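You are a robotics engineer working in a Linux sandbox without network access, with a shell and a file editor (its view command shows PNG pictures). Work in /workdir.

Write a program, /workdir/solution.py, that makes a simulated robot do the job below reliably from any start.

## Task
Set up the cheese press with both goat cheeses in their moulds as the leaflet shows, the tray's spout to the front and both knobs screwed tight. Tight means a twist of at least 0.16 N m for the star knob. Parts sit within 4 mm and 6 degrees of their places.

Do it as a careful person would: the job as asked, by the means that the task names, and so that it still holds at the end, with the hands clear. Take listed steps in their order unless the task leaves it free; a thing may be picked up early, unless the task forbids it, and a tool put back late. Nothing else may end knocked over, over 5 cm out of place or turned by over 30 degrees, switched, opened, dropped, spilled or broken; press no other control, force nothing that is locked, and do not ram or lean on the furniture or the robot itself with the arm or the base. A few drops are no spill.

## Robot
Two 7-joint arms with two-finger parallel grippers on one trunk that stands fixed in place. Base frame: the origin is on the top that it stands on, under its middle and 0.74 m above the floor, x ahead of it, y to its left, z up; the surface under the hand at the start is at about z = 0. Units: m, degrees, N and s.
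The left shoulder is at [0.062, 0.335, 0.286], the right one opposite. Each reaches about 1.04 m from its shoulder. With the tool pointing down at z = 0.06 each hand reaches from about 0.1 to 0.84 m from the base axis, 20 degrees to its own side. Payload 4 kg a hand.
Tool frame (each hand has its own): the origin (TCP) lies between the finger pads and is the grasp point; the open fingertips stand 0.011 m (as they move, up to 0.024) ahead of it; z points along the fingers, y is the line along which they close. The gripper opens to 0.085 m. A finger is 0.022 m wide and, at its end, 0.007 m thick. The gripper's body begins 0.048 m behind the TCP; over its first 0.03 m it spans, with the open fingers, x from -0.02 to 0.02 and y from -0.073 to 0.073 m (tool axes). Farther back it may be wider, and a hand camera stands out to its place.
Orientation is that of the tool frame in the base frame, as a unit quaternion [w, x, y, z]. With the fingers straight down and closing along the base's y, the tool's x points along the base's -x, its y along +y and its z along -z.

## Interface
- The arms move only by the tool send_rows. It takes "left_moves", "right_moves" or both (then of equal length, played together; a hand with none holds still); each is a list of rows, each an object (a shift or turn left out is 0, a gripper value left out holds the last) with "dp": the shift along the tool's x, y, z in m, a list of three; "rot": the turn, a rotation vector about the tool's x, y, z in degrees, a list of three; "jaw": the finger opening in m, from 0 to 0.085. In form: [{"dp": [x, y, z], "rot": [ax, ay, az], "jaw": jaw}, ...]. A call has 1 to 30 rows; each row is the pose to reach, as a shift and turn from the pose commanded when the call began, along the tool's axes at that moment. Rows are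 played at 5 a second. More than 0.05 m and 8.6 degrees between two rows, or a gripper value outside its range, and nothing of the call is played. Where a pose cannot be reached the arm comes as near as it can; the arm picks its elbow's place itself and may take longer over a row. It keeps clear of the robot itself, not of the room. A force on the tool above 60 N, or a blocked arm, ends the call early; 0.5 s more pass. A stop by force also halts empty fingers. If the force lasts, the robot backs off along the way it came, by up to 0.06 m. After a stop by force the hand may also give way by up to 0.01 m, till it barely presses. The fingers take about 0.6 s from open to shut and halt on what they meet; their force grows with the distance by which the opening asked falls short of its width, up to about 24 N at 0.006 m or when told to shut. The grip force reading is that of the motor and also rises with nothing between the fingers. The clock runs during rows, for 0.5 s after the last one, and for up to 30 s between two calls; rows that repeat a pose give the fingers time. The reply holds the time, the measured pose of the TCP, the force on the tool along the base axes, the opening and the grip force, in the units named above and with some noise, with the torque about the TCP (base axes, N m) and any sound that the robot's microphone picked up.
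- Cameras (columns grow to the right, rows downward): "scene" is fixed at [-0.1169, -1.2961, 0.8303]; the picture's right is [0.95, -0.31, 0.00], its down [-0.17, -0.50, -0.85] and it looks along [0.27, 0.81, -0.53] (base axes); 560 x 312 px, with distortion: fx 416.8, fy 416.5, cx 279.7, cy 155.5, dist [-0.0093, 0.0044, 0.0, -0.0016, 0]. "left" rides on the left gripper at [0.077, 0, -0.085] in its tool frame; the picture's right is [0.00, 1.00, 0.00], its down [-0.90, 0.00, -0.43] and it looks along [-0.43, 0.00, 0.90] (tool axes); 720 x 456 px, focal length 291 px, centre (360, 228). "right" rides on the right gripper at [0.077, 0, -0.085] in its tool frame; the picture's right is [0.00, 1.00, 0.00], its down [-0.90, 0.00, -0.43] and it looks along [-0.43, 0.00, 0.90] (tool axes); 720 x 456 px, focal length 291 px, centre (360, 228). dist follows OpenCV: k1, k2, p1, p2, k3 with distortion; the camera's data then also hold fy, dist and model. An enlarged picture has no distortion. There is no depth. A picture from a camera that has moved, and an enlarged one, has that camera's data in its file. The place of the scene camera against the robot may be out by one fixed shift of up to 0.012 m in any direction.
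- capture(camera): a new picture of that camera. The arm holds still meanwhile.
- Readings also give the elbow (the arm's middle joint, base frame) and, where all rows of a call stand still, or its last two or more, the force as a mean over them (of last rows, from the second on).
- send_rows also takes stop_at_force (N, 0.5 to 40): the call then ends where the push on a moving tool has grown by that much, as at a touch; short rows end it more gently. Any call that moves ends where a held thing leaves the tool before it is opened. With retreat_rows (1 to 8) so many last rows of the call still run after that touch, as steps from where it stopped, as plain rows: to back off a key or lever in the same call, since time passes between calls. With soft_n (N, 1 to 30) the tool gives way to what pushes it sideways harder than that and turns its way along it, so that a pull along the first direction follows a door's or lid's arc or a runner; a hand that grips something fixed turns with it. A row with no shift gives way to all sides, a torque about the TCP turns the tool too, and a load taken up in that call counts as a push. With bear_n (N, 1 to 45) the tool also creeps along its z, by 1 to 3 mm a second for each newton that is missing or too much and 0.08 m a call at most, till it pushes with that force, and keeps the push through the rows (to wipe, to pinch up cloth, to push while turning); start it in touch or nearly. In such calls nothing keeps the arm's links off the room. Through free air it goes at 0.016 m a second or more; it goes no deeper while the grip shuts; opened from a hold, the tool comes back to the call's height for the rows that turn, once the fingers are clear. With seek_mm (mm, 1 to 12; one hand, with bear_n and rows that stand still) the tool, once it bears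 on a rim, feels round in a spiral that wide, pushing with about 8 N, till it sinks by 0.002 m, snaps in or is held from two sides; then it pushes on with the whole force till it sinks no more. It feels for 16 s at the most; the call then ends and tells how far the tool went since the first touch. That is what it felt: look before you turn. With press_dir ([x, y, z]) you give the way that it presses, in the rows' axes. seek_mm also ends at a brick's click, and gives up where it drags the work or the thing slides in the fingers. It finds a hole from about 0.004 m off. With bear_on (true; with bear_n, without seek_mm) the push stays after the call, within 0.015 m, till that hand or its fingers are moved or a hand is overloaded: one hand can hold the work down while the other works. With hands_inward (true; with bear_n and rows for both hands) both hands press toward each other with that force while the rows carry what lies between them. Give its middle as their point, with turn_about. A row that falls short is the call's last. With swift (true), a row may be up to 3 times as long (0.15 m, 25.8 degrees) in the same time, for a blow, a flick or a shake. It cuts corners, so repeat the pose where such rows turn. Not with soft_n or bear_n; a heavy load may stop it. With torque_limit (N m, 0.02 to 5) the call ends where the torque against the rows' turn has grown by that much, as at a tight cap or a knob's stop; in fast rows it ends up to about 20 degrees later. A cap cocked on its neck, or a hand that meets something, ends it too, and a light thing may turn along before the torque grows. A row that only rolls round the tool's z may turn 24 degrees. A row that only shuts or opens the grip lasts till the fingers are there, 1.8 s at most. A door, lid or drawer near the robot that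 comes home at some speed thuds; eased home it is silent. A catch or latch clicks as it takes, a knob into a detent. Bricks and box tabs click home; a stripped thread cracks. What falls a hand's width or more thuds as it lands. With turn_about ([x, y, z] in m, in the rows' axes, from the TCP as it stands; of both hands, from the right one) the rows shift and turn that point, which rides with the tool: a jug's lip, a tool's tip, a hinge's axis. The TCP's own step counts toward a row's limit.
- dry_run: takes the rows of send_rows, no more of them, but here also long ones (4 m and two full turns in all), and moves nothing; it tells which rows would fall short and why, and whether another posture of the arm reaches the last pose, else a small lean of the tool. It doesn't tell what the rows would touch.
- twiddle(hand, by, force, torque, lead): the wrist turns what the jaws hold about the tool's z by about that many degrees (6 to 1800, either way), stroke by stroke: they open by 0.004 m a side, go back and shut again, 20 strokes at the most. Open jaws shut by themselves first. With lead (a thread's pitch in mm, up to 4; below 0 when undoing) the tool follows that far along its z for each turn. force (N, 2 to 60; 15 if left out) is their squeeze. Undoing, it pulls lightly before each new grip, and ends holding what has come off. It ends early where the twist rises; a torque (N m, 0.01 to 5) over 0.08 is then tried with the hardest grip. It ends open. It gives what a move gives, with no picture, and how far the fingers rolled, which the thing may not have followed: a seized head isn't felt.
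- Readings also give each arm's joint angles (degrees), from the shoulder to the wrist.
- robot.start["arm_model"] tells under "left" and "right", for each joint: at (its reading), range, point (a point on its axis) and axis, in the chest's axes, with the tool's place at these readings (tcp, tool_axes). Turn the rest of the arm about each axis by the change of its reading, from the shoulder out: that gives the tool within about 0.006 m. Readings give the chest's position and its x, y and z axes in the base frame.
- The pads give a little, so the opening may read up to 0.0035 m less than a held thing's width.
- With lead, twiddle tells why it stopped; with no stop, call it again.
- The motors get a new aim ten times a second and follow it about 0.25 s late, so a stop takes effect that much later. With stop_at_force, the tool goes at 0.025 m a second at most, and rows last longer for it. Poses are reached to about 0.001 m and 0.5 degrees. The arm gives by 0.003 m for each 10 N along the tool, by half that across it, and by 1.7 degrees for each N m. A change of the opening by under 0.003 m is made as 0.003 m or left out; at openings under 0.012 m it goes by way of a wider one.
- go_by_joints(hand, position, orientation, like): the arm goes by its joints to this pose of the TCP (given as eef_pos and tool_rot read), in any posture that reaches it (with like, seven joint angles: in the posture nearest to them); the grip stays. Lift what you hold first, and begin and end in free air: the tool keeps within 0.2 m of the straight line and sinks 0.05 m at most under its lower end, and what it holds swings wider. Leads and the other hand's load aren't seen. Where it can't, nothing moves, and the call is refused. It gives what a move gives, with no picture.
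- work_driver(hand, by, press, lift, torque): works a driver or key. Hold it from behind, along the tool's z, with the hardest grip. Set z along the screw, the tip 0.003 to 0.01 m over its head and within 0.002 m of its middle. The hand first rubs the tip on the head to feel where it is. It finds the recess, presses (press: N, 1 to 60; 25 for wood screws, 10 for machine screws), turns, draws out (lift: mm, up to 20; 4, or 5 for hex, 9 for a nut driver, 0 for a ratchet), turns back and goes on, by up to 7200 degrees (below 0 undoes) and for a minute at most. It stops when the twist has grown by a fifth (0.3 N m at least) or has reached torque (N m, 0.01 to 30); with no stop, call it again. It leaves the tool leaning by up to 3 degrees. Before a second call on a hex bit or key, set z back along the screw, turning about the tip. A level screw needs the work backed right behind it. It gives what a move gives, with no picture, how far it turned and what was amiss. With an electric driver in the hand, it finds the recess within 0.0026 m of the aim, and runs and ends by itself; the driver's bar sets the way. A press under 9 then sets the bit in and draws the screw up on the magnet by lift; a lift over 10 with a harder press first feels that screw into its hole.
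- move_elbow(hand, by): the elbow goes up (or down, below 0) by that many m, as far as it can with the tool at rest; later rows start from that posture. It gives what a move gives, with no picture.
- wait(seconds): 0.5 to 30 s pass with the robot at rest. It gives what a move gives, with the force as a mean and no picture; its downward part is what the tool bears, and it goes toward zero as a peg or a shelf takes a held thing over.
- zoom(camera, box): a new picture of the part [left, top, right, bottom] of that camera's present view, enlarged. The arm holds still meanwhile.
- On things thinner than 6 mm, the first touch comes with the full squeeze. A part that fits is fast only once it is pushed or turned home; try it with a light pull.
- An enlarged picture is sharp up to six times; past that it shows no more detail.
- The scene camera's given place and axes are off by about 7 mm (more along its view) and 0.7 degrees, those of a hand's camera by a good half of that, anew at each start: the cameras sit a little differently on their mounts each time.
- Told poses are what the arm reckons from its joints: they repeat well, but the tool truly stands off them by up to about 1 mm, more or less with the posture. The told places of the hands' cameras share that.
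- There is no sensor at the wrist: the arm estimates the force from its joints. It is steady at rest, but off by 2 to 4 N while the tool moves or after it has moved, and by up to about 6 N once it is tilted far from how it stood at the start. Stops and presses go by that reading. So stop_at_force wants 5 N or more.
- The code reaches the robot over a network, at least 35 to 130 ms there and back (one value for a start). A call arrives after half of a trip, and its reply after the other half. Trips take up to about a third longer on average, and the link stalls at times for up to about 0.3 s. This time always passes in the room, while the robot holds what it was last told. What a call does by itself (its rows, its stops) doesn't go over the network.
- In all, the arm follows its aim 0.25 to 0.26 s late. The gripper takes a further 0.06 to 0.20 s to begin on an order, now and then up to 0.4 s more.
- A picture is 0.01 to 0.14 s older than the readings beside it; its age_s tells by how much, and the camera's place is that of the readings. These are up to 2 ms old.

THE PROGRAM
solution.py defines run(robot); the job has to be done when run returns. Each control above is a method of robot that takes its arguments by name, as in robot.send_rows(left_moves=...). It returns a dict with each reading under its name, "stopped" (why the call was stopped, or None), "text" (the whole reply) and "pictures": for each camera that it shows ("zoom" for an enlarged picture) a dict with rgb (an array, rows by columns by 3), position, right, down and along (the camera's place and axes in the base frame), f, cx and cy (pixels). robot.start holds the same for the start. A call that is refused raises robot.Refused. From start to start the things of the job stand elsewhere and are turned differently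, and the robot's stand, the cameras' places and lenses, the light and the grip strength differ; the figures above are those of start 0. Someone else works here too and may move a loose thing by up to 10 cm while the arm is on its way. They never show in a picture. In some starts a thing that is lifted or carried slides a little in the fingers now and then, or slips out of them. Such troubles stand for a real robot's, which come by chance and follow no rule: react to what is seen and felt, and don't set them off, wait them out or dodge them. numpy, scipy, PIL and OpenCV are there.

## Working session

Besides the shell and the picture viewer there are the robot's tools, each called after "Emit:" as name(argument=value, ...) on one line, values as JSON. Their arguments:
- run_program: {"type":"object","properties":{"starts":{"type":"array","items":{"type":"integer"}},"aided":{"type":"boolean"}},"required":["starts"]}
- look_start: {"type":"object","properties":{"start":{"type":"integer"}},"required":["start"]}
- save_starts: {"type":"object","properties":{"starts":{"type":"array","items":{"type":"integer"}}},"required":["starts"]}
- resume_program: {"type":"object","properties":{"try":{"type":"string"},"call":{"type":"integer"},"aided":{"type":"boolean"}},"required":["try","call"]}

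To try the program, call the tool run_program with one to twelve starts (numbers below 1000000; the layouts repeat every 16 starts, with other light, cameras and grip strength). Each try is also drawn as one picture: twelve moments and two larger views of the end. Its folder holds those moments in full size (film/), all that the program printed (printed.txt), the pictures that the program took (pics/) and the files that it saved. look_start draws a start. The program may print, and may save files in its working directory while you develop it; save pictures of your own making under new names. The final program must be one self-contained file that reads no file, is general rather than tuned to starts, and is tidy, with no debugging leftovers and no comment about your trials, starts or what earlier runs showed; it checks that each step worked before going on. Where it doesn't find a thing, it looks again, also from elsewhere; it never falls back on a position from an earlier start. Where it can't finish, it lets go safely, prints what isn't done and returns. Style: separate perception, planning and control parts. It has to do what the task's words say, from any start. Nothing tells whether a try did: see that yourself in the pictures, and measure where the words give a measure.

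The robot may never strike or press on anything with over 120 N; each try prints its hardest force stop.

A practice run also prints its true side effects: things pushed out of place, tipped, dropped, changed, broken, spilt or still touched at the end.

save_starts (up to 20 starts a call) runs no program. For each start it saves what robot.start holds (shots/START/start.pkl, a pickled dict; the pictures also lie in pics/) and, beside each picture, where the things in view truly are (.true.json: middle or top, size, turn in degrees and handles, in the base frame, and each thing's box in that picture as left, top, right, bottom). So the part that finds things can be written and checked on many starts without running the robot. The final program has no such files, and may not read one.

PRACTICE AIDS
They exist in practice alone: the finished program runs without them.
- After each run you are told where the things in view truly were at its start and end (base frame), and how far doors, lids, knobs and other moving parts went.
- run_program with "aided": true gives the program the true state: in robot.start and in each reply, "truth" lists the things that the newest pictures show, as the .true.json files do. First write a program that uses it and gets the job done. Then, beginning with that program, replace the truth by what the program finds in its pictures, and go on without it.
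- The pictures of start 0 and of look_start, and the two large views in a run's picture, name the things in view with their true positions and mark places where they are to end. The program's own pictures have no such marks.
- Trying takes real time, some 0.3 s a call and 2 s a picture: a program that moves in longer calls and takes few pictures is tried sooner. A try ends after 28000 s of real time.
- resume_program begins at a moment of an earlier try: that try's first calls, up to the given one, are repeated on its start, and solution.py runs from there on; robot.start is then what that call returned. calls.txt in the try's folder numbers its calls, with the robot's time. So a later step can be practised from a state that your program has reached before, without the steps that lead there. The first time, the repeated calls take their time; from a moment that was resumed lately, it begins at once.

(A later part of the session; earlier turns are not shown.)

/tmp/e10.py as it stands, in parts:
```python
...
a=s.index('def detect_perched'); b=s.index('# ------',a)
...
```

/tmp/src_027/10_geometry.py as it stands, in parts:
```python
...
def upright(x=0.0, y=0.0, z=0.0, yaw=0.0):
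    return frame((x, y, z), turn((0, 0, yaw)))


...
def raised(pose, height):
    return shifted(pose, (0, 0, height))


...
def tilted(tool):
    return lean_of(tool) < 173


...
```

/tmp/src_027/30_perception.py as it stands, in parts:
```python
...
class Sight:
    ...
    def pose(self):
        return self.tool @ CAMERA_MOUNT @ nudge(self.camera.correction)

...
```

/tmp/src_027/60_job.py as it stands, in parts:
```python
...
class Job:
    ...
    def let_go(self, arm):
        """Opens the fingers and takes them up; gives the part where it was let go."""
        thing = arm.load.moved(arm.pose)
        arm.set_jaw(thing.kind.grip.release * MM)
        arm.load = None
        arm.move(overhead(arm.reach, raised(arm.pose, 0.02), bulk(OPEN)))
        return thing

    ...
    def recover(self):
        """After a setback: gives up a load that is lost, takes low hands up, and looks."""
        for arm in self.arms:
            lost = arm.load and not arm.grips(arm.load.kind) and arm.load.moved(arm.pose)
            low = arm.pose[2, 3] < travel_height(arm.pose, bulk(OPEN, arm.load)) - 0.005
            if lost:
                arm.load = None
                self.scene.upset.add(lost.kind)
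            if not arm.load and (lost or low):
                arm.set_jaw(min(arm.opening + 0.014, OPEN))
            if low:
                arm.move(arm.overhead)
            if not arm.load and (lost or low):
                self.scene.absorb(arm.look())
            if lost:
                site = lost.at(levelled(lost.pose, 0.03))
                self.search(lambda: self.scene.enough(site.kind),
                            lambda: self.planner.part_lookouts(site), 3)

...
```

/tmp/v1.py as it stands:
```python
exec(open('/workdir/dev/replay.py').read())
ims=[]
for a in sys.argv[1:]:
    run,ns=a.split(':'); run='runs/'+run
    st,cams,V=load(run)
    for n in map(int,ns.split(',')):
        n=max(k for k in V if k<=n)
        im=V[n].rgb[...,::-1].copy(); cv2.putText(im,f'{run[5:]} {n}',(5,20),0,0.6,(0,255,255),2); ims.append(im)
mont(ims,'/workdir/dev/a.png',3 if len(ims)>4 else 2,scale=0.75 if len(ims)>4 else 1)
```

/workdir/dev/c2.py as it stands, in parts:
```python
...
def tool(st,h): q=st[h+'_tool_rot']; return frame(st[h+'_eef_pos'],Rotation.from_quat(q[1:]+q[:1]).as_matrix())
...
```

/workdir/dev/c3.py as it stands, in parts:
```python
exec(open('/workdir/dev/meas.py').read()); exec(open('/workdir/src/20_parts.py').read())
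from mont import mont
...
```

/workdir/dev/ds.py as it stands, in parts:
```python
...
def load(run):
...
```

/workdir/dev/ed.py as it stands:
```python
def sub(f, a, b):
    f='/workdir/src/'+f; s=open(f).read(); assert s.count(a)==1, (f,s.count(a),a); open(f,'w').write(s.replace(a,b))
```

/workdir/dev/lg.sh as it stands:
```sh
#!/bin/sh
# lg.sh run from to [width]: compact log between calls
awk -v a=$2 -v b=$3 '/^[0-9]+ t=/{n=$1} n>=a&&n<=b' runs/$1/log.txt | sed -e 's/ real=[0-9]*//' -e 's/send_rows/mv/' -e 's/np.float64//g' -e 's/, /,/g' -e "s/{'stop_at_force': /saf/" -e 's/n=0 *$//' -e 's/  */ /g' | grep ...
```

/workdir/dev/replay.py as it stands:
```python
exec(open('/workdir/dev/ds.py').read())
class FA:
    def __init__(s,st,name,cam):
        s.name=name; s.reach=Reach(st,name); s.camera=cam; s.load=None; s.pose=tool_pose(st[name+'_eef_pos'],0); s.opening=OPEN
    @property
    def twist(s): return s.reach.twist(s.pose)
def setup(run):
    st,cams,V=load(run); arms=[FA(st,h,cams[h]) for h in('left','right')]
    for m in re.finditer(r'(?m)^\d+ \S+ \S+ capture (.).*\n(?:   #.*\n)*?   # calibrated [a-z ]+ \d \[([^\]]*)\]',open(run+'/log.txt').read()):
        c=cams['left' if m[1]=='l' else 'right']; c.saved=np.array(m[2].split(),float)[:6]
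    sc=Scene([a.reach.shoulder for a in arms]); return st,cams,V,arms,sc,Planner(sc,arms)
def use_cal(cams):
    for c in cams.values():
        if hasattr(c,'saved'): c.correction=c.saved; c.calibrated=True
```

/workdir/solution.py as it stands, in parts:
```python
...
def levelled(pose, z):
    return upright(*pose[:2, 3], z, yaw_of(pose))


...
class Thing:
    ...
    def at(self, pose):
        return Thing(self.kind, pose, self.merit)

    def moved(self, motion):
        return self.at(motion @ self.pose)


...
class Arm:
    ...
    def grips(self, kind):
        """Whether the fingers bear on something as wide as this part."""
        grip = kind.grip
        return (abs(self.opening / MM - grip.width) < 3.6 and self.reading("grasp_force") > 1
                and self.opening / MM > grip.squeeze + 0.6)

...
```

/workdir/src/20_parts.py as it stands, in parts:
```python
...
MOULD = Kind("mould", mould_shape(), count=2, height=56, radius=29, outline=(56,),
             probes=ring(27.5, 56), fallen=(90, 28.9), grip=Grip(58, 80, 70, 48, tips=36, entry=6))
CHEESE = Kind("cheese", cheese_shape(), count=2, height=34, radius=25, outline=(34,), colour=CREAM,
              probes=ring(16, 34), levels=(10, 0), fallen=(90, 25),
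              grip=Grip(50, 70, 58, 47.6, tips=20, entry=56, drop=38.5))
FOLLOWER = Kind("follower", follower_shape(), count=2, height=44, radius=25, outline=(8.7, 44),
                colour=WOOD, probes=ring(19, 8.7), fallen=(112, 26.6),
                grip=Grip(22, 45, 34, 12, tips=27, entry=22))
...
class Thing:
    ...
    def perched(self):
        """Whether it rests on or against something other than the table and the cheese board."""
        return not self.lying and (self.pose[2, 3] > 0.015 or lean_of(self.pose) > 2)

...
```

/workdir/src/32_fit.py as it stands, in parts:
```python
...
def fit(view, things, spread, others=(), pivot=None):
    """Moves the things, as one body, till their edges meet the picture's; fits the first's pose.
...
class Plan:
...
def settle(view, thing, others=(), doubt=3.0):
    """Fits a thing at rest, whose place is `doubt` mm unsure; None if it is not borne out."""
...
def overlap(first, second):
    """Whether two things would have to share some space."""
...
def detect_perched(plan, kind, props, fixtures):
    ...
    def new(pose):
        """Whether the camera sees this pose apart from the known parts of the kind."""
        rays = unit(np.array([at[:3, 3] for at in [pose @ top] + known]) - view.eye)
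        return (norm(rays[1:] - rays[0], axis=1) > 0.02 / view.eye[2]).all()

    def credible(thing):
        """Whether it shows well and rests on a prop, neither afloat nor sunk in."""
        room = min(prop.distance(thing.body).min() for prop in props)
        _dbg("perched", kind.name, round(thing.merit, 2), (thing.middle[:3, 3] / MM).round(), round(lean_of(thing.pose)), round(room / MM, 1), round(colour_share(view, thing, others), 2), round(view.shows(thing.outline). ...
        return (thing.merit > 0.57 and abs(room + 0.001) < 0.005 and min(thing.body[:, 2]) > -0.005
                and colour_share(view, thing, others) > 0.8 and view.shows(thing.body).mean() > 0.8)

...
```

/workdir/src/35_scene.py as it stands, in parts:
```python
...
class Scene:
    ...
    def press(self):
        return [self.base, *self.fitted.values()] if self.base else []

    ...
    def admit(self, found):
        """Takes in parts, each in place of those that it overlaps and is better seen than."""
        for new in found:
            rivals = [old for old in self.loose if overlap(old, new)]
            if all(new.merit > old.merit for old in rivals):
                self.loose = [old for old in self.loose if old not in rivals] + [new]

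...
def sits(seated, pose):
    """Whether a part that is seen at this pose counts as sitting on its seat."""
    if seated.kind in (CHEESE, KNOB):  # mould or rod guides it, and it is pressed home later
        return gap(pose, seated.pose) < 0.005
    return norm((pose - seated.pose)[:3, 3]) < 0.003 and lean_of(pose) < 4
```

```bash
cd /workdir && cat > /tmp/e13.py <<'EOF'
exec(open('/workdir/dev/ed.py').read())
sub('35_scene.py','''            rivals = [old for old in self.loose if overlap(old, new)]
''','''            rivals = [old for old in self.loose if overlap(old, new)
                      and (old.kind is new.kind or not (old.perched or new.perched))]
''')
sub('32_fit.py','abs(room + 0.001) < 0.005','-0.006 < room < 0.008')
sub('20_parts.py','(self.pose[2, 3] > 0.015 or lean_of','(self.pose[2, 3] > 0.013 or lean_of')
EOF
python3 /tmp/e13.py; cat src/*.py | awk 'length>100 && !/_dbg/'; timeout 500 python3 /tmp/per3.py | cut -c1-200 | grep -v "plate true \[\[473\|cheese"
sed -i 's/detect_perched(plan_of(v,sc.table,0.003),due,sc.press,sc.fixtures)/detect_perched(plan_of(v,sc.table,0.003),due,sc.press,sc.fixtures)/' /tmp/per2.py
(timeout 1500 python3 /tmp/per2.py runs/026_start{35,36,37,41,44,46,47,48,54,55,58} > /tmp/per2.out 2>&1 &)
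```

```text
start19 drain plate true [[258, -103, 14]] [(92, [], '', 6), (95, [], '', 5)] 3
start20 follower true [[442, -575, 22], [505, -225, 65]] [(218, [([441, -576, 22], 0, 0.82), ([503, -225, 64], 1, 0.69)], '', 8), (221, [([441, -576, 22], 0, 0.82), ([503, -224, 67], 0, 0.75)], '', 1)
start20 beam true [[536, -175, 17]] [(309, [], '', 11), (312, [], '', 10)] 3
start21 follower true [[603, -426, 22], [-336, -893, -722]] [(227, [([603, -426, 22], 0, 0.73)], '', 10), (230, [([603, -426, 22], 0, 0.73)], '', 7)] 3
start25 follower true [[252, -233, 40], [180, -268, 22]] [(237, [([179, -268, 22], 0, 0.78), ([251, -233, 38], 1, 0.77)], '', 9)] 1
start28 tray true [[362, -172, 70]] [(67, [], '', 7), (73, [([375, -179, 60], 13, 0.62)], '', 12)] 3
start28 mould true [[673, -196, 29], [434, 204, 28]] [(182, [([434, 207, 28], 0, 0.71), ([433, 169, 29], 90, 0.49)], '', 9), (185, [([434, 207, 28], 0, 0.71)], '', 4)] 3
start28 follower true [[370, -199, 97], [665, -375, 22]] [(360, [([665, -375, 22], 0, 0.69)], 'seated', 7), (362, [([665, -375, 22], 0, 0.69)], 'seated', 8)] 3
start30 mould true [[307, 268, 28], [390, -201, 74]] [(119, [([307, 268, 28], 0, 0.69), ([390, -201, 72], 9, 0.76)], '', 7), (121, [([307, 268, 28], 0, 0.69), ([390, -201, 72], 9, 0.76)], '', 7)] 3
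start30 follower true [[154, -168, 22], [243, -370, 22]] [(288, [([242, -370, 22], 0, 0.8), ([153, -168, 22], 0, 0.76)], '', 3)] 1
start30 beam true [[288, -159, 34]] [(415, [([288, -158, 33], 22, 0.85)], '', 17)] 1
start30 knob true [[257, -285, 9], [-1925, 1179, -721]] [(466, [([257, -285, 9], 0, 0.83)], '', 4), (469, [([257, -285, 9], 0, 0.84)], '', 5)] 3
start31 tray true [[302, -200, 39]] [(56, [([315, -209, 39], 13, 0.78)], '', 9)] 1
start31 drain plate true [[469, -32, 29]] [(99, [([469, -31, 28], 27, 0.85)], '', 7)] 1
```

```bash
cd /workdir && sleep 480; cat /tmp/per2.out; cat > /tmp/neg2.py <<'EOF'
# does an empty mould ever pass as holding a cheese / follower in find_astray's seat test?
exec(open('/workdir/dev/replay.py').read())
def _dbg(*a): pass
from multiprocessing import Pool
def one(run):
    st,cams,V,arms,sc,P=setup(run); use_cal(cams); L=open(run+'/log.txt').read(); out=[]
    for m in re.finditer(r'(?m)^(\d+) \S+ \S+ capture .*\n(?:   # press.*\n)   # measure (mould|cheese|follower) ',L):
        v=V[int(m[1])]
        if v.tool[2,3]>0.215 or tilted(v.tool): continue
        r=fit(v,[Thing(MOULD,upright(*v.tool[:2,3],0.041))],(3,3,.3,.1,.1,.01))
        if r.support<0.5: continue
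        mo=Thing(MOULD,r.pose)
        for kind,z in ((CHEESE,0),(FOLLOWER,0.034)):
            t=Thing(kind,raised(mo.pose,z)); seen=settle(v,t,[mo],1.0)
            out.append((kind.name,m[2],bool(seen and sits(t,seen.pose) and abs(seen.pose-t.pose)[2,3]<0.005)))
    return out
with Pool(2) as p: R=sum(p.map(one,sorted(glob.glob('/workdir/runs/02[456]_*'))),[])
import collections; print(sorted(collections.Counter(R).items()))
EOF
```

```text
026_start35 12 9 [(342, 'beam', 0.71, [1.0, -0.0, 118.0], 0)]
026_start36 16 9 []
026_start37 15 10 [(392, 'beam', 0.59, [0.0, 1.0, 118.0], 0)]
026_start41 13 9 []
026_start44 14 9 []
026_start46 16 10 []
026_start47 17 10 []
026_start48 17 10 [(375, 'beam', 0.7, [-0.0, -0.0, 118.0], 0)]
026_start54 12 9 []
026_start55 15 9 []
026_start58 11 9 []
```

```bash
cd /workdir && timeout 500 python3 /tmp/neg2.py; cat /tmp/per2.out | tail -3
```

```text
[(('cheese', 'cheese', False), 5), (('cheese', 'cheese', True), 62), (('cheese', 'follower', False), 61), (('cheese', 'mould', False), 69), (('follower', 'cheese', False), 67), (('follower', 'follower', False), 21), (('follower', 'follower', True), 40), (('follower', 'mould', False), 69)]
026_start54 12 9 []
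026_start55 15 9 []
026_start58 11 9 []
```

```bash
cd /workdir && python3 - <<'EOF'
exec(open('/workdir/dev/ed.py').read())
sub('60_job.py','''            lost = arm.load and not arm.grips(arm.load.kind) and arm.load.moved(arm.pose)
''','''            lost = arm.load and not arm.grips(arm.load.kind)
''')
sub('60_job.py','''                arm.load = None
                self.scene.upset.add(lost.kind)
''','''                site, arm.load = arm.load.at(levelled(arm.pose @ arm.load.pose, 0.03)), None
                self.scene.upset.add(site.kind)
''')
sub('60_job.py','''                site = lost.at(levelled(lost.pose, 0.03))
''','')
sub('60_job.py','''"""After a setback: gives up a load that is lost, takes low hands up, and looks."""''','''"""After a setback: takes low hands up, looks anew, and searches for a load that is lost."""''')
EOF
./build.sh && python3 dev/lint.py; cat src/*.py | awk 'length>100 && !/_dbg/'; grep -c "practice only" solution.py; rm -rf /tmp/src_028; cp -r src /tmp/src_028; sed -n '/def recover/,/def persist/p' src/60_job.py
```

```text
2404 solution.py
undefined set()
unused []
attrs? ['append', 'pop', 'remove', 'update']
0
    def recover(self):
        """After a setback: takes low hands up, looks anew, and searches for a load that is lost."""
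        for arm in self.arms:
            lost = arm.load and not arm.grips(arm.load.kind)
            low = arm.pose[2, 3] < travel_height(arm.pose, bulk(OPEN, arm.load)) - 0.005
            if lost:
                site, arm.load = arm.load.at(levelled(arm.pose @ arm.load.pose, 0.03)), None
                self.scene.upset.add(site.kind)
            if not arm.load and (lost or low):
                arm.set_jaw(min(arm.opening + 0.014, OPEN))
            if low:
                arm.move(arm.overhead)
            if not arm.load and (lost or low):
                self.scene.absorb(arm.look())
            if lost:
                self.search(lambda: self.scene.enough(site.kind),
                            lambda: self.planner.part_lookouts(site), 3)

    def persist(self, step, attempts=4):
```

Emit:
run_program(starts=[49,50,51,52,53,56,57,59,60,61,62,63])

```text
start 49: the program ran to its end; ended at 894 s after 423 calls; force stops 0; side effects: none; picture: runs/028_start49/film.png
truly, at the start (base frame, m): press base middle [0.361, 0.196, 0.076], turned -132.0 degrees; whey tray middle [0.586, 0.309, 0.009], turned 107.0 degrees; drain plate middle [0.456, 0.509, 0.014], turned -58.0 degrees; cheese mould middle [0.642, 0.538, 0.028], turned -128.0 degrees; fresh goat cheese middle [0.195, -0.101, 0.027], turned -70.0 degrees; cheese mould middle [0.772, 0.365, 0.028], turned -124.0 degrees; fresh goat cheese middle [0.247, -0.181, 0.027], turned -136.0 degrees; wooden follower middle [0.509, 0.039, 0.022], turned 178.0 degrees; press beam middle [0.253, 0.34, 0.009], turned -171.0 degrees; star knob middle [0.251, 0.01, 0.009], turned 140.0 degrees; star knob middle [0.165, 0.012, 0.009], turned 60.0 degrees; small cheese board middle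 [0.215, -0.149, 0.005], turned -136.0 degrees
truly, at the end (base frame, m): press base middle [0.361, 0.196, 0.076], turned -132.0 degrees; whey tray middle [0.349, 0.207, 0.04], turned -132.0 degrees; drain plate middle [0.362, 0.195, 0.049], turned -132.0 degrees; cheese mould middle [0.386, 0.221, 0.069], turned -128.0 degrees; wooden follower middle [0.339, 0.168, 0.097], turned -15.0 degrees; cheese mould middle [0.339, 0.168, 0.069], turned 135.0 degrees; wooden follower middle [0.387, 0.221, 0.097], turned -150.0 degrees; press beam middle [0.361, 0.196, 0.128], turned -132.0 degrees; star knob middle [0.304, 0.133, 0.147], turned -129.0 degrees; star knob middle [0.418, 0.259, 0.147], turned -177.0 degrees; small cheese board middle [0.215, -0.149, 0.005], turned -136.0 degrees
The press is set up and both knobs are tight.
setbacks: []

start 50: the program ran to its end; ended at 989 s after 432 calls; force stops 0; side effects: none; picture: runs/028_start50/film.png
truly, at the start (base frame, m): press base middle [0.296, -0.069, 0.076], turned -164.0 degrees; whey tray middle [0.423, 0.158, 0.009], turned -76.0 degrees; drain plate middle [0.211, 0.15, 0.014], turned 155.0 degrees; cheese mould middle [0.288, 0.321, 0.028], turned -85.0 degrees; fresh goat cheese middle [0.213, -0.513, 0.027], turned -95.0 degrees; wooden follower middle [0.482, -0.014, 0.022], turned -66.0 degrees; cheese mould middle [0.443, 0.321, 0.028], turned -57.0 degrees; fresh goat cheese middle [0.285, -0.498, 0.027], turned -95.0 degrees; wooden follower middle [0.496, -0.141, 0.022], turned -171.0 degrees; press beam middle [0.175, -0.286, 0.009], turned 69.0 degrees; star knob middle [0.406, -0.296, 0.009], turned -109.0 degrees; star knob middle [0.277, -0.242,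 0.009], turned -120.0 degrees; leaflet middle [0.653, 0.132, 0.133], turned -94.0 degrees
truly, at the end (base frame, m): press base middle [0.296, -0.069, 0.076], turned -164.0 degrees; whey tray middle [0.292, -0.053, 0.04], turned -164.0 degrees; drain plate middle [0.297, -0.068, 0.049], turned -164.0 degrees; cheese mould middle [0.331, -0.06, 0.069], turned -145.0 degrees; wooden follower middle [0.263, -0.077, 0.097], turned -53.0 degrees; cheese mould middle [0.264, -0.077, 0.069], turned -170.0 degrees; fresh goat cheese middle [0.331, -0.06, 0.058], turned -19.0 degrees; wooden follower middle [0.331, -0.059, 0.097], turned -155.0 degrees; press beam middle [0.296, -0.07, 0.128], turned 16.0 degrees; star knob middle [0.377, -0.046, 0.147], turned -100.0 degrees; star knob middle [0.214, -0.092, 0.147], turned -27.0 degrees; leaflet middle [0.653, 0.132, 0.133], turned -94.0 degrees; small cheese board middle [0.258, -0.517, 0.005], turned -95.0 degrees
The press is set up and both knobs are tight.
setbacks: ['104:t tool; commanded pose is now measured one', '292:t tool; commanded pose is now measured one']

start 51: the program ran to its end; ended at 808 s after 388 calls; force stops 0; side effects: none; picture: runs/028_start51/film.png
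truly, at the start (base frame, m): press base middle [0.409, -0.125, 0.076], turned -93.0 degrees; whey tray middle [0.448, 0.111, 0.009], turned -83.0 degrees; drain plate middle [0.189, -0.046, 0.014], turned -22.0 degrees; cheese mould middle [0.312, 0.103, 0.028], turned -124.0 degrees; fresh goat cheese middle [0.274, -0.543, 0.027], turned -98.0 degrees; wooden follower middle [0.537, -0.122, 0.022], turned 63.0 degrees; cheese mould middle [0.319, 0.212, 0.028], turned -97.0 degrees; fresh goat cheese middle [0.363, -0.555, 0.027], turned -98.0 degrees; wooden follower middle [0.602, -0.361, 0.022], turned 134.0 degrees; press beam middle [0.224, -0.257, 0.009], turned 110.0 degrees; star knob middle [0.453, -0.297, 0.009], turned -59.0 degrees; star knob middle [0.465, -0.43, 0.009], turned -125.0 degrees; leaflet middle [0.684, 0.16, 0.133], turned -81.0 degrees; small cheese board middle [0.318, -0.549, 0.005], turned -98.0 degrees
truly, at the end (base frame, m): press base middle [0.409, -0.125, 0.076], turned -93.0 degrees; whey tray middle [0.393, -0.124, 0.04], turned -93.0 degrees; drain plate middle [0.41, -0.124, 0.049], turned -93.0 degrees; cheese mould middle [0.413, -0.089, 0.069], turned -142.0 degrees; wooden follower middle [0.413, -0.089, 0.097], turned 90.0 degrees; cheese mould middle [0.409, -0.159, 0.069], turned -129.0 degrees; wooden follower middle [0.41, -0.159, 0.097], turned -169.0 degrees; press beam middle [0.41, -0.125, 0.128], turned 87.0 degrees; star knob middle [0.405, -0.21, 0.147], turned 0.0 degrees; star knob middle [0.413, -0.04, 0.147], turned -15.0 degrees; leaflet middle [0.684, 0.16, 0.133], turned -81.0 degrees; small cheese board middle [0.318, -0.549, 0.005], turned -98.0 degrees
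The press is set up and both knobs are tight.
setbacks: ['320:knob is no longer there']

start 52: the program ran to its end; ended at 846 s after 409 calls; force stops 0; side effects: none; picture: runs/028_start52/film.png
truly, at the start (base frame, m): press base middle [0.502, -0.291, 0.076], turned 177.0 degrees; whey tray middle [0.444, 0.082, 0.009], turned -78.0 degrees; drain plate middle [0.193, 0.093, 0.014], turned -106.0 degrees; cheese mould middle [0.231, 0.261, 0.028], turned -150.0 degrees; fresh goat cheese middle [0.291, -0.489, 0.027], turned -149.0 degrees; wooden follower middle [0.442, -0.575, 0.022], turned 0.0 degrees; cheese mould middle [0.441, 0.255, 0.028], turned 75.0 degrees; fresh goat cheese middle [0.395, -0.485, 0.027], turned -90.0 degrees; wooden follower middle [0.414, -0.051, 0.022], turned 95.0 degrees; press beam middle [0.245, -0.108, 0.009], turned 103.0 degrees; star knob middle [0.413, -0.176, 0.009], turned -92.0 degrees; star knob middle [0.155, -0.321, 0.009], turned 62.0 degrees; leaflet middle [0.632, 0.174, 0.133], turned -90.0 degrees; small cheese board middle [0.35, -0.485, 0.005], turned -90.0 degrees
truly, at the end (base frame, m): press base middle [0.502, -0.291, 0.076], turned 177.0 degrees; whey tray middle [0.502, -0.275, 0.04], turned 178.0 degrees; drain plate middle [0.501, -0.292, 0.049], turned -2.0 degrees; cheese mould middle [0.467, -0.292, 0.069], turned 162.0 degrees; wooden follower middle [0.467, -0.292, 0.097], turned 42.0 degrees; cheese mould middle [0.537, -0.294, 0.069], turned 11.0 degrees; wooden follower middle [0.537, -0.294, 0.097], turned 48.0 degrees; press beam middle [0.502, -0.291, 0.128], turned -3.0 degrees; star knob middle [0.417, -0.287, 0.147], turned -152.0 degrees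; star knob middle [0.587, -0.295, 0.147], turned -43.0 degrees; small cheese board middle [0.35, -0.485, 0.005], turned -90.0 degrees
The press is set up and both knobs are tight.
setbacks: ['218:follower is no longer there']

start 53: the program ran to its end; ended at 890 s after 444 calls; force stops 0; side effects: none; picture: runs/028_start53/film.png
truly, at the start (base frame, m): press base middle [0.391, -0.144, 0.076], turned 94.0 degrees; whey tray middle [0.488, 0.105, 0.009], turned -77.0 degrees; drain plate middle [0.249, 0.102, 0.014], turned 124.0 degrees; cheese mould middle [0.26, 0.242, 0.028], turned -86.0 degrees; fresh goat cheese middle [0.366, -0.619, 0.027], turned -36.0 degrees; wooden follower middle [0.603, -0.426, 0.022], turned 20.0 degrees; cheese mould middle [0.467, 0.252, 0.028], turned -68.0 degrees; fresh goat cheese middle [0.444, -0.558, 0.027], turned -58.0 degrees; wooden follower middle [0.411, -0.319, 0.022], turned 165.0 degrees; press beam middle [0.162, -0.151, 0.009], turned 107.0 degrees; star knob middle [0.258, -0.272, 0.009], turned -145.0 degrees; star knob middle [0.422, -0.45, 0.009], turned -29.0 degrees; leaflet middle [0.684, 0.118, 0.133], turned -92.0 degrees
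truly, at the end (base frame, m): press base middle [0.391, -0.144, 0.076], turned 93.0 degrees; whey tray middle [0.408, -0.143, 0.04], turned 93.0 degrees; drain plate middle [0.392, -0.144, 0.049], turned 93.0 degrees; cheese mould middle [0.391, -0.109, 0.069], turned -97.0 degrees; wooden follower middle [0.391, -0.108, 0.097], turned 99.0 degrees; cheese mould middle [0.395, -0.179, 0.069], turned -140.0 degrees; wooden follower middle [0.395, -0.178, 0.097], turned -162.0 degrees; press beam middle [0.391, -0.144, 0.128], turned 93.0 degrees; star knob middle [0.396, -0.229, 0.147], turned -22.0 degrees; star knob middle [0.386, -0.059, 0.147], turned 81.0 degrees
The press is set up and both knobs are tight.
setbacks: []

start 56: the program ran to its end; ended at 904 s after 464 calls; force stops 0; side effects: none; picture: runs/028_start56/film.png
truly, at the start (base frame, m): press base middle [0.386, 0.076, 0.076], turned -44.0 degrees; whey tray middle [0.579, 0.178, 0.009], turned -135.0 degrees; drain plate middle [0.426, 0.28, 0.014], turned -50.0 degrees; cheese mould middle [0.602, 0.447, 0.028], turned -126.0 degrees; fresh goat cheese middle [0.159, -0.198, 0.027], turned -121.0 degrees; wooden follower middle [0.444, -0.113, 0.022], turned -156.0 degrees; cheese mould middle [0.558, 0.307, 0.028], turned 51.0 degrees; fresh goat cheese middle [0.236, -0.244, 0.027], turned -121.0 degrees; wooden follower middle [-0.02, -0.152, 0.022], turned -153.0 degrees; press beam middle [0.167, 0.273, 0.009], turned 63.0 degrees; star knob middle [0.257, -0.054, 0.009], turned 111.0 degrees; star knob middle [0.213, 0.0, 0.009], turned 7.0 degrees; leaflet middle [0.736, 0.063, 0.133], turned -141.0 degrees; small cheese board middle [0.197, -0.221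, 0.005], turned -121.0 degrees
truly, at the end (base frame, m): press base middle [0.386, 0.076, 0.076], turned -44.0 degrees; whey tray middle [0.375, 0.064, 0.04], turned -44.0 degrees; drain plate middle [0.387, 0.076, 0.049], turned -44.0 degrees; cheese mould middle [0.412, 0.052, 0.069], turned 176.0 degrees; wooden follower middle [0.412, 0.052, 0.097], turned -155.0 degrees; cheese mould middle [0.362, 0.099, 0.069], turned -22.0 degrees; wooden follower middle [0.363, 0.099, 0.097], turned -92.0 degrees; press beam middle [0.386, 0.076, 0.128], turned 136.0 degrees; star knob middle [0.447, 0.017, 0.147], turned -30.0 degrees; star knob middle [0.325, 0.136, 0.147], turned 34.0 degrees
The press is set up and both knobs are tight.
setbacks: []

start 57: the program ran to its end; ended at 825 s after 389 calls; force stops 0; side effects: none; picture: runs/028_start57/film.png
truly, at the start (base frame, m): press base middle [0.386, -0.122, 0.076], turned -89.0 degrees; whey tray middle [0.482, 0.102, 0.009], turned 99.0 degrees; drain plate middle [0.192, -0.001, 0.014], turned 148.0 degrees; cheese mould middle [0.329, 0.183, 0.028], turned -60.0 degrees; fresh goat cheese middle [0.292, -0.544, 0.027], turned -97.0 degrees; wooden follower middle [0.528, -0.261, 0.022], turned -72.0 degrees; cheese mould middle [0.484, 0.251, 0.028], turned -119.0 degrees; fresh goat cheese middle [0.381, -0.555, 0.027], turned -97.0 degrees; wooden follower middle [0.18, -0.268, 0.022], turned -177.0 degrees; press beam middle [0.262, -0.219, 0.009], turned 91.0 degrees; star knob middle [0.391, -0.312, 0.009], turned -121.0 degrees; star knob middle [0.416, -0.396, 0.009], turned -162.0 degrees; leaflet middle [0.668, 0.14, 0.133], turned -90.0 degrees
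truly, at the end (base frame, m): press base middle [0.386, -0.122, 0.076], turned -90.0 degrees; whey tray middle [0.37, -0.122, 0.04], turned -89.0 degrees; drain plate middle [0.387, -0.122, 0.049], turned -89.0 degrees; cheese mould middle [0.387, -0.087, 0.069], turned -91.0 degrees; wooden follower middle [0.389, -0.158, 0.097], turned -41.0 degrees; cheese mould middle [0.389, -0.157, 0.069], turned -177.0 degrees; wooden follower middle [0.388, -0.087, 0.097], turned 138.0 degrees; press beam middle [0.387, -0.122, 0.128], turned 90.0 degrees; star knob middle [0.387, -0.207, 0.147], turned -55.0 degrees; star knob middle [0.386, -0.037, 0.147], turned -60.0 degrees; leaflet middle [0.668, 0.14, 0.133], turned -90.0 degrees; small cheese board middle [0.336, -0.549, 0.005], turned -97.0 degrees
The press is set up and both knobs are tight.
setbacks: ['249:beam is no longer there']

start 59: the program ran to its end; ended at 809 s after 407 calls; force stops 0; side effects: none; picture: runs/028_start59/film.png
truly, at the start (base frame, m): press base middle [0.484, 0.143, 0.076], turned -19.0 degrees; whey tray middle [0.667, 0.264, 0.009], turned -49.0 degrees; drain plate middle [0.342, 0.37, 0.014], turned 170.0 degrees; cheese mould middle [0.621, 0.536, 0.028], turned -133.0 degrees; fresh goat cheese middle [0.079, -0.072, 0.027], turned 16.0 degrees; wooden follower middle [0.442, -0.199, 0.022], turned -21.0 degrees; cheese mould middle [0.695, 0.437, 0.028], turned -172.0 degrees; fresh goat cheese middle [0.173, -0.14, 0.027], turned 58.0 degrees; wooden follower middle [0.351, -0.06, 0.022], turned -63.0 degrees; press beam middle [0.183, 0.208, 0.009], turned -9.0 degrees; star knob middle [0.361, 0.055, 0.009], turned 179.0 degrees;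 star knob middle [0.25, -0.088, 0.009], turned -138.0 degrees; small cheese board middle [0.118, -0.124, 0.005], turned -125.0 degrees
truly, at the end (base frame, m): press base middle [0.484, 0.143, 0.076], turned -19.0 degrees; whey tray middle [0.478, 0.126, 0.04], turned -19.0 degrees; drain plate middle [0.484, 0.141, 0.049], turned -19.0 degrees; cheese mould middle [0.518, 0.129, 0.069], turned -152.0 degrees; wooden follower middle [0.453, 0.152, 0.097], turned 19.0 degrees; cheese mould middle [0.452, 0.152, 0.069], turned -179.0 degrees; wooden follower middle [0.517, 0.128, 0.097], turned -27.0 degrees; press beam middle [0.483, 0.142, 0.128], turned -19.0 degrees; star knob middle [0.403, 0.17, 0.147], turned -152.0 degrees; star knob middle [0.564, 0.115, 0.147], turned -91.0 degrees
The press is set up and both knobs are tight.
setbacks: []

start 60: the program ran to its end; ended at 1025 s after 505 calls; force stops 0; side effects: none; picture: runs/028_start60/film.png
truly, at the start (base frame, m): press base middle [0.385, -0.168, 0.076], turned -117.0 degrees; whey tray middle [0.391, 0.068, 0.009], turned -87.0 degrees; drain plate middle [0.206, 0.154, 0.014], turned -67.0 degrees; cheese mould middle [0.337, 0.241, 0.028], turned 17.0 degrees; fresh goat cheese middle [0.443, -0.553, 0.027], turned -90.0 degrees; wooden follower middle [0.583, -0.095, 0.022], turned -23.0 degrees; cheese mould middle [0.434, 0.204, 0.028], turned -124.0 degrees; fresh goat cheese middle [0.533, -0.553, 0.027], turned -90.0 degrees; wooden follower middle [0.665, -0.367, 0.022], turned -79.0 degrees; press beam middle [0.164, -0.245, 0.009], turned -96.0 degrees; star knob middle [0.362, -0.34, 0.009], turned -49.0 degrees; star knob middle [0.458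, -0.431, 0.009], turned -105.0 degrees; leaflet middle [0.69, 0.186, 0.133], turned -97.0 degrees
truly, at the end (base frame, m): press base middle [0.385, -0.168, 0.076], turned -117.0 degrees; whey tray middle [0.37, -0.161, 0.04], turned -118.0 degrees; drain plate middle [0.384, -0.169, 0.049], turned -117.0 degrees; cheese mould middle [0.369, -0.2, 0.069], turned -55.0 degrees; wooden follower middle [0.369, -0.2, 0.097], turned 66.0 degrees; cheese mould middle [0.4, -0.138, 0.069], turned 164.0 degrees; wooden follower middle [0.401, -0.138, 0.097], turned -54.0 degrees; press beam middle [0.385, -0.167, 0.128], turned -117.0 degrees; star knob middle [0.346, -0.244, 0.147], turned -25.0 degrees; star knob middle [0.423, -0.092, 0.147], turned -40.0 degrees
The press is set up and both knobs are tight.
setbacks: ['212:fingers did not close on follower', '230:t tool; commanded pose is now measured one', '246:t tool; commanded pose is now measured one', '264:t tool; commanded pose is now measured one', '348:t tool; commanded pose is now measured one']

start 61: the program ran to its end; ended at 865 s after 421 calls; force stops 0; side effects: none; picture: runs/028_start61/film.png
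truly, at the start (base frame, m): press base middle [0.555, -0.217, 0.076], turned -71.0 degrees; whey tray middle [0.453, 0.047, 0.009], turned 50.0 degrees; drain plate middle [0.18, 0.082, 0.014], turned -91.0 degrees; cheese mould middle [0.217, 0.226, 0.028], turned -85.0 degrees; fresh goat cheese middle [0.232, -0.587, 0.027], turned -58.0 degrees; wooden follower middle [0.155, -0.212, 0.022], turned 70.0 degrees; cheese mould middle [0.435, 0.194, 0.028], turned -91.0 degrees; fresh goat cheese middle [0.308, -0.538, 0.027], turned -58.0 degrees; wooden follower middle [0.492, -0.423, 0.022], turned 108.0 degrees; press beam middle [0.262, -0.125, 0.009], turned 78.0 degrees; star knob middle [0.343, -0.308, 0.009], turned 41.0 degrees; star knob middle [0.296, -0.395, 0.009], turned 36.0 degrees; leaflet middle [0.688, 0.174, 0.133], turned -82.0 degrees
truly, at the end (base frame, m): press base middle [0.555, -0.217, 0.076], turned -71.0 degrees; whey tray middle [0.54, -0.222, 0.04], turned -71.0 degrees; drain plate middle [0.556, -0.217, 0.049], turned -71.0 degrees; cheese mould middle [0.569, -0.25, 0.069], turned 158.0 degrees; wooden follower middle [0.569, -0.25, 0.097], turned -61.0 degrees; cheese mould middle [0.545, -0.183, 0.069], turned -86.0 degrees; wooden follower middle [0.545, -0.184, 0.097], turned 111.0 degrees; press beam middle [0.556, -0.216, 0.128], turned 109.0 degrees; star knob middle [0.583, -0.297, 0.147], turned 7.0 degrees; star knob middle [0.527, -0.136, 0.147], turned -174.0 degrees; leaflet middle [0.688, 0.174, 0.133], turned -82.0 degrees
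The press is set up and both knobs are tight.
setbacks: ['51:t tool; commanded pose is now measured one', '289:t tool; commanded pose is now measured one']

start 62: the program ran to its end; ended at 982 s after 480 calls; force stops 0; side effects: none; picture: runs/028_start62/film.png
truly, at the start (base frame, m): press base middle [0.373, -0.236, 0.076], turned -88.0 degrees; whey tray middle [0.416, 0.025, 0.009], turned -102.0 degrees; drain plate middle [0.229, 0.014, 0.014], turned -34.0 degrees; cheese mould middle [0.307, 0.268, 0.028], turned -115.0 degrees; fresh goat cheese middle [0.326, -0.654, 0.027], turned -61.0 degrees; wooden follower middle [0.531, -0.276, 0.022], turned -65.0 degrees; cheese mould middle [0.41, 0.214, 0.028], turned -27.0 degrees; fresh goat cheese middle [0.413, -0.596, 0.027], turned 85.0 degrees; wooden follower middle [0.243, -0.37, 0.022], turned -19.0 degrees; press beam middle [0.106, -0.206, 0.009], turned -5.0 degrees; star knob middle [0.259, -0.286, 0.009], turned 47.0 degrees; star knob middle [0.349, -0.482, 0.009], turned -62.0 degrees; leaflet middle [0.628, 0.155, 0.133], turned -94.0 degrees; small cheese board middle [0.365, -0.632, 0.005], turned -61.0 degrees
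truly, at the end (base frame, m): press base middle [0.372, -0.236, 0.076], turned -88.0 degrees; whey tray middle [0.356, -0.237, 0.04], turned -88.0 degrees; drain plate middle [0.372, -0.237, 0.049], turned 92.0 degrees; cheese mould middle [0.374, -0.271, 0.069], turned 112.0 degrees; wooden follower middle [0.371, -0.202, 0.097], turned -49.0 degrees; cheese mould middle [0.371, -0.202, 0.069], turned -55.0 degrees; wooden follower middle [0.373, -0.271, 0.097], turned 55.0 degrees; press beam middle [0.373, -0.236, 0.128], turned -88.0 degrees; star knob middle [0.376, -0.321, 0.147], turned 139.0 degrees; star knob middle [0.369, -0.151, 0.147], turned 54.0 degrees
The press is set up and both knobs are tight.
setbacks: ['94:t tool; commanded pose is now measured one']

start 63: the program ran to its end; ended at 906 s after 431 calls; force stops 0; side effects: none; picture: runs/028_start63/film.png
truly, at the start (base frame, m): press base middle [0.38, -0.135, 0.076], turned -87.0 degrees; whey tray middle [0.434, 0.106, 0.009], turned -82.0 degrees; drain plate middle [0.159, 0.068, 0.014], turned 78.0 degrees; cheese mould middle [0.239, 0.243, 0.028], turned -112.0 degrees; fresh goat cheese middle [0.399, -0.592, 0.027], turned 84.0 degrees; wooden follower middle [0.526, -0.222, 0.022], turned 107.0 degrees; cheese mould middle [0.449, 0.282, 0.028], turned -64.0 degrees; fresh goat cheese middle [0.497, -0.597, 0.027], turned 29.0 degrees; wooden follower middle [0.259, -0.409, 0.022], turned 116.0 degrees; press beam middle [0.185, -0.169, 0.009], turned -30.0 degrees; star knob middle [0.466, -0.328, 0.009], turned -105.0 degrees; star knob middle [0.411, -0.436, 0.009], turned -12.0 degrees; leaflet middle [0.665, 0.22, 0.133], turned -93.0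 degrees
truly, at the end (base frame, m): press base middle [0.38, -0.135, 0.076], turned -87.0 degrees; whey tray middle [0.363, -0.136, 0.04], turned -87.0 degrees; drain plate middle [0.38, -0.134, 0.049], turned -87.0 degrees; cheese mould middle [0.379, -0.099, 0.069], turned -125.0 degrees; wooden follower middle [0.38, -0.099, 0.097], turned 140.0 degrees; cheese mould middle [0.382, -0.169, 0.069], turned -122.0 degrees; wooden follower middle [0.382, -0.169, 0.097], turned 178.0 degrees; press beam middle [0.38, -0.135, 0.128], turned -87.0 degrees; star knob middle [0.375, -0.05, 0.147], turned -8.0 degrees; star knob middle [0.384, -0.22, 0.147], turned 97.0 degrees
The press is set up and both knobs are tight.
setbacks: ['77:drain plate is no longer there']
```

```bash
cd /workdir; dev/lg.sh 028_start60 203 266 150 | grep -v "# scene\|# press\|dry_run\|capture\|SETBACK" | grep "settle\|held\|left the\|g=[1-9][0-9]\|^21[0-2]\|perched" | cut -c1-175 | head -30; grep -h "twiddle" runs/028_start60/log.txt | tail -4 | cut -c1-420; for r in runs/028_*; do echo -n "$(grep twiddle $r/log.txt | tail -2 | grep -c 'torque asked for') "; done
```

```text
 # settle follower 0.71 [583.1 -94.1 0. ] 0.0 [ 0. -0.1]
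210 t=344.1 mv r n=2 p=[583.4,-94.6,50.6] F=[0.7,-0.7,2.1] T=-0.02 w=0.0452 g=0.1 j=[20,51,-8,77,8,52,-14]
211 t=345.2 mv r n=2 p=[582.7,-93.4,50.3] F=[0.7,-1.4,1.6] T=0.07 w=0.0452 g=0.0 j=[20,51,-8,77,7,53,-15]
212 t=346.6 mv r n=2 p=[582.7,-93.4,50.2] F=[0.7,-1.3,1.6] T=0.08 w=0.012 g=0.1 j=[20,51,-8,77,7,53,-15]
 # settle follower 0.71 [ 665.4 -366.8 0. ] 0.0 [-0.3 0.2]
226 t=367.6 mv r n=2 p=[665.6,-366.4,51.1] F=[0.8,-1.0,1.9] T=-0.05 w=0.0217 g=30.0 j=[-6,55,-4,68,4,58,1]
227 t=370.1 mv r n=9 saf12} p=[665.8,-366.2,75.5] F=[-0.5,-0.7,-1.8] T=-0.1 w=0.0217 g=29.5 j=[-6,53,-5,67,4,61,1]
 # held follower [0.7,0.7,0.7] 0.71 1.0 [ 0.24 -0.39 -0.12] [ 0.03 -0.45 0. ]
 # settle follower 0.71 [ 666.4 -360.6 0. ] 0.0 [-0.1 0.2]
242 t=395.0 mv r n=2 p=[666.5,-360.5,50.1] F=[-0.2,-2.5,1.6] T=0.11 w=0.0217 g=30.5 j=[-4,55,-3,68,4,58,0]
243 t=397.4 mv r n=9 saf12} p=[666.8,-361.0,75.9] F=[1.1,0.5,-0.4] T=-0.04 w=0.0217 g=29.6 j=[-4,53,-4,67,4,61,0]
 # held follower [0.64,0.66,0.66] 0.71 1.0 [ 0.16 -0.57 -0.22] [-0.11 -0.54 -0. ]
 # settle follower 0.7 [ 665. -359.3 0. ] 0.0 [-0.1 0.4]
260 t=425.4 mv r n=2 p=[665.1,-359.4,50.7] F=[0.4,-1.6,1.4] T=0.01 w=0.0217 g=30.0 j=[-4,54,-3,69,3,57,1]
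261 t=427.9 mv r n=9 saf12} p=[664.9,-360.0,75.7] F=[0.1,-1.0,0.5] T=-0.14 w=0.0217 g=29.3 j=[-4,52,-3,68,3,60,1]
 # held follower [0.66,0.67,0.68] 0.71 1.0 [ 0.09 -0.44 -0.16] [-0.05 -0.6 -0. ]
477 t=942.7 real=3487 twiddle r n=0 {'by': 240.2092731370323, 'torque': 0.25, 'lead': 1.25} p=[423.0, -91.4, 167.7] F=[2.1, -2.1, 1.1] T=-0.1 w=0.054 g=0.0 j=[35, 26, 2, 101, -1, 53, -119] fingers rolled: 240.0 strokes: 2
479 t=954.5 real=3527 twiddle r n=0 {'by': 92.0, 'torque': 0.25, 'lead': 1.25} p=[422.5, -91.7, 167.5] F=[2.5, -0.9, -1.4] T=-0.04 w=0.054 g=0.0 j=[1, 35, -50, 100, 31, 60, 0] fingers rolled: 92.0 strokes: 2
493 t=989.5 real=3651 twiddle r n=0 {'by': 240.0, 'torque': 0.25, 'lead': 1.25} p=[346.1, -243.3, 164.6] F=[1.0, -2.1, 0.4] T=0.03 w=0.054 g=0.1 j=[-2, 12, -22, 124, 7, 44, -64] fingers rolled: 202.0 strokes: 3 stopped: the twist at the wrist rose to the torque asked for
503 t=1021.5 real=3809 twiddle r n=0 {'by': 240.0, 'torque': 0.25, 'lead': 1.25} p=[423.6, -92.0, 166.1] F=[1.9, -2.4, 0.5] T=0.1 w=0.054 g=0.0 j=[14, 29, -28, 100, 16, 55, -70] fingers rolled: 202.0 strokes: 3 stopped: the twist at the wrist rose to the torque asked for
2 2 2 2 2 2 2 2 2 2 2 2 
```

```bash
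cd /workdir && dev/lg.sh 028_start60 228 233 215 | grep -v "# scene\|# press\|dry_run"; dev/lg.sh 028_start60 246 246 215; dev/lg.sh 028_start60 264 264 215;  dev/lg.sh 028_start60 265 285 120 | grep "settle\|held\|SETB"; python3 /tmp/v1.py 028_start60:228,232,244,266 2>/dev/null && python3 -c "
import cv2; im=cv2.imread('/workdir/dev/a.png'); cv2.imwrite('/workdir/dev/a.png',cv2.resize(im,None,fx=.6,fy=.6,interpolation=cv2.INTER_AREA))"
```

```text
228 t=370.1 capture r 
 # held follower [0.7,0.7,0.7] 0.71 1.0 [ 0.24 -0.39 -0.12] [ 0.03 -0.45 0. ]
230 t=372.3 mv r n=22 p=[665.2,-366.2,220.4] F=[0.7,0.3,0.0] T=-0.14 w=0.012 g=0.1 j=[-6,45,-5,55,3,80,2] heard: thud stopped in row 7 (right hand): the held thing left the tool; the commanded pose is now the measur
 # SETBACK the right arm was stopped: stopped in row 7 (right hand): the held thing left the tool; the commanded pose is now the measured one
231 t=373.6 mv r n=2 p=[665.4,-366.2,220.9] F=[0.4,0.3,0.3] T=-0.15 w=0.026 g=0.1 j=[-6,45,-5,54,3,81,2]
232 t=374.8 mv r n=3 p=[665.0,-366.0,240.9] F=[-0.8,-1.1,-1.2] T=-0.19 w=0.026 g=0.2 j=[-5,45,-5,52,3,84,2]
233 t=374.8 capture r 
246 t=399.8 mv r n=22 p=[665.7,-361.2,214.2] F=[2.8,-1.5,1.4] T=0.13 w=0.012 g=0.0 j=[-4,45,-4,55,3,80,1] heard: thud stopped in row 7 (right hand): the held thing left the tool; the commanded pose is now the measur
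 # SETBACK the right arm was stopped: stopped in row 7 (right hand): the held thing left the tool; the commanded pose is now the measured one
264 t=431.2 mv r n=22 p=[571.3,-281.0,229.0] F=[1.5,-0.5,-1.7] T=0.05 w=0.012 g=0.0 j=[1,31,-7,79,4,69,3] heard: thud stopped in row 12 (right hand): the held thing left the tool; the commanded pose is now the measu
 # SETBACK the right arm was stopped: stopped in row 12 (right hand): the held thing left the tool; the commanded pose is now the measured one
 # settle follower 0.74 [ 602.7 -304.7 0. ] 0.0 [0.1 0.4]
 # held follower [0.72,0.72,0.72] 0.71 0.83 [-0.19 -0.26 -0.14] [-0.01 -0.44 0. ]
 # held follower [0.56,0.56,0.57] 0.71 0.83 [-0.51 -0.03 0.24] [ 0.02 -0.39 0. ]
 # held follower [0.66,0.66,0.66] 0.71 0.83 [ 0.43 0.08 -0.24] [-0.09 0.23 -0. ]
```

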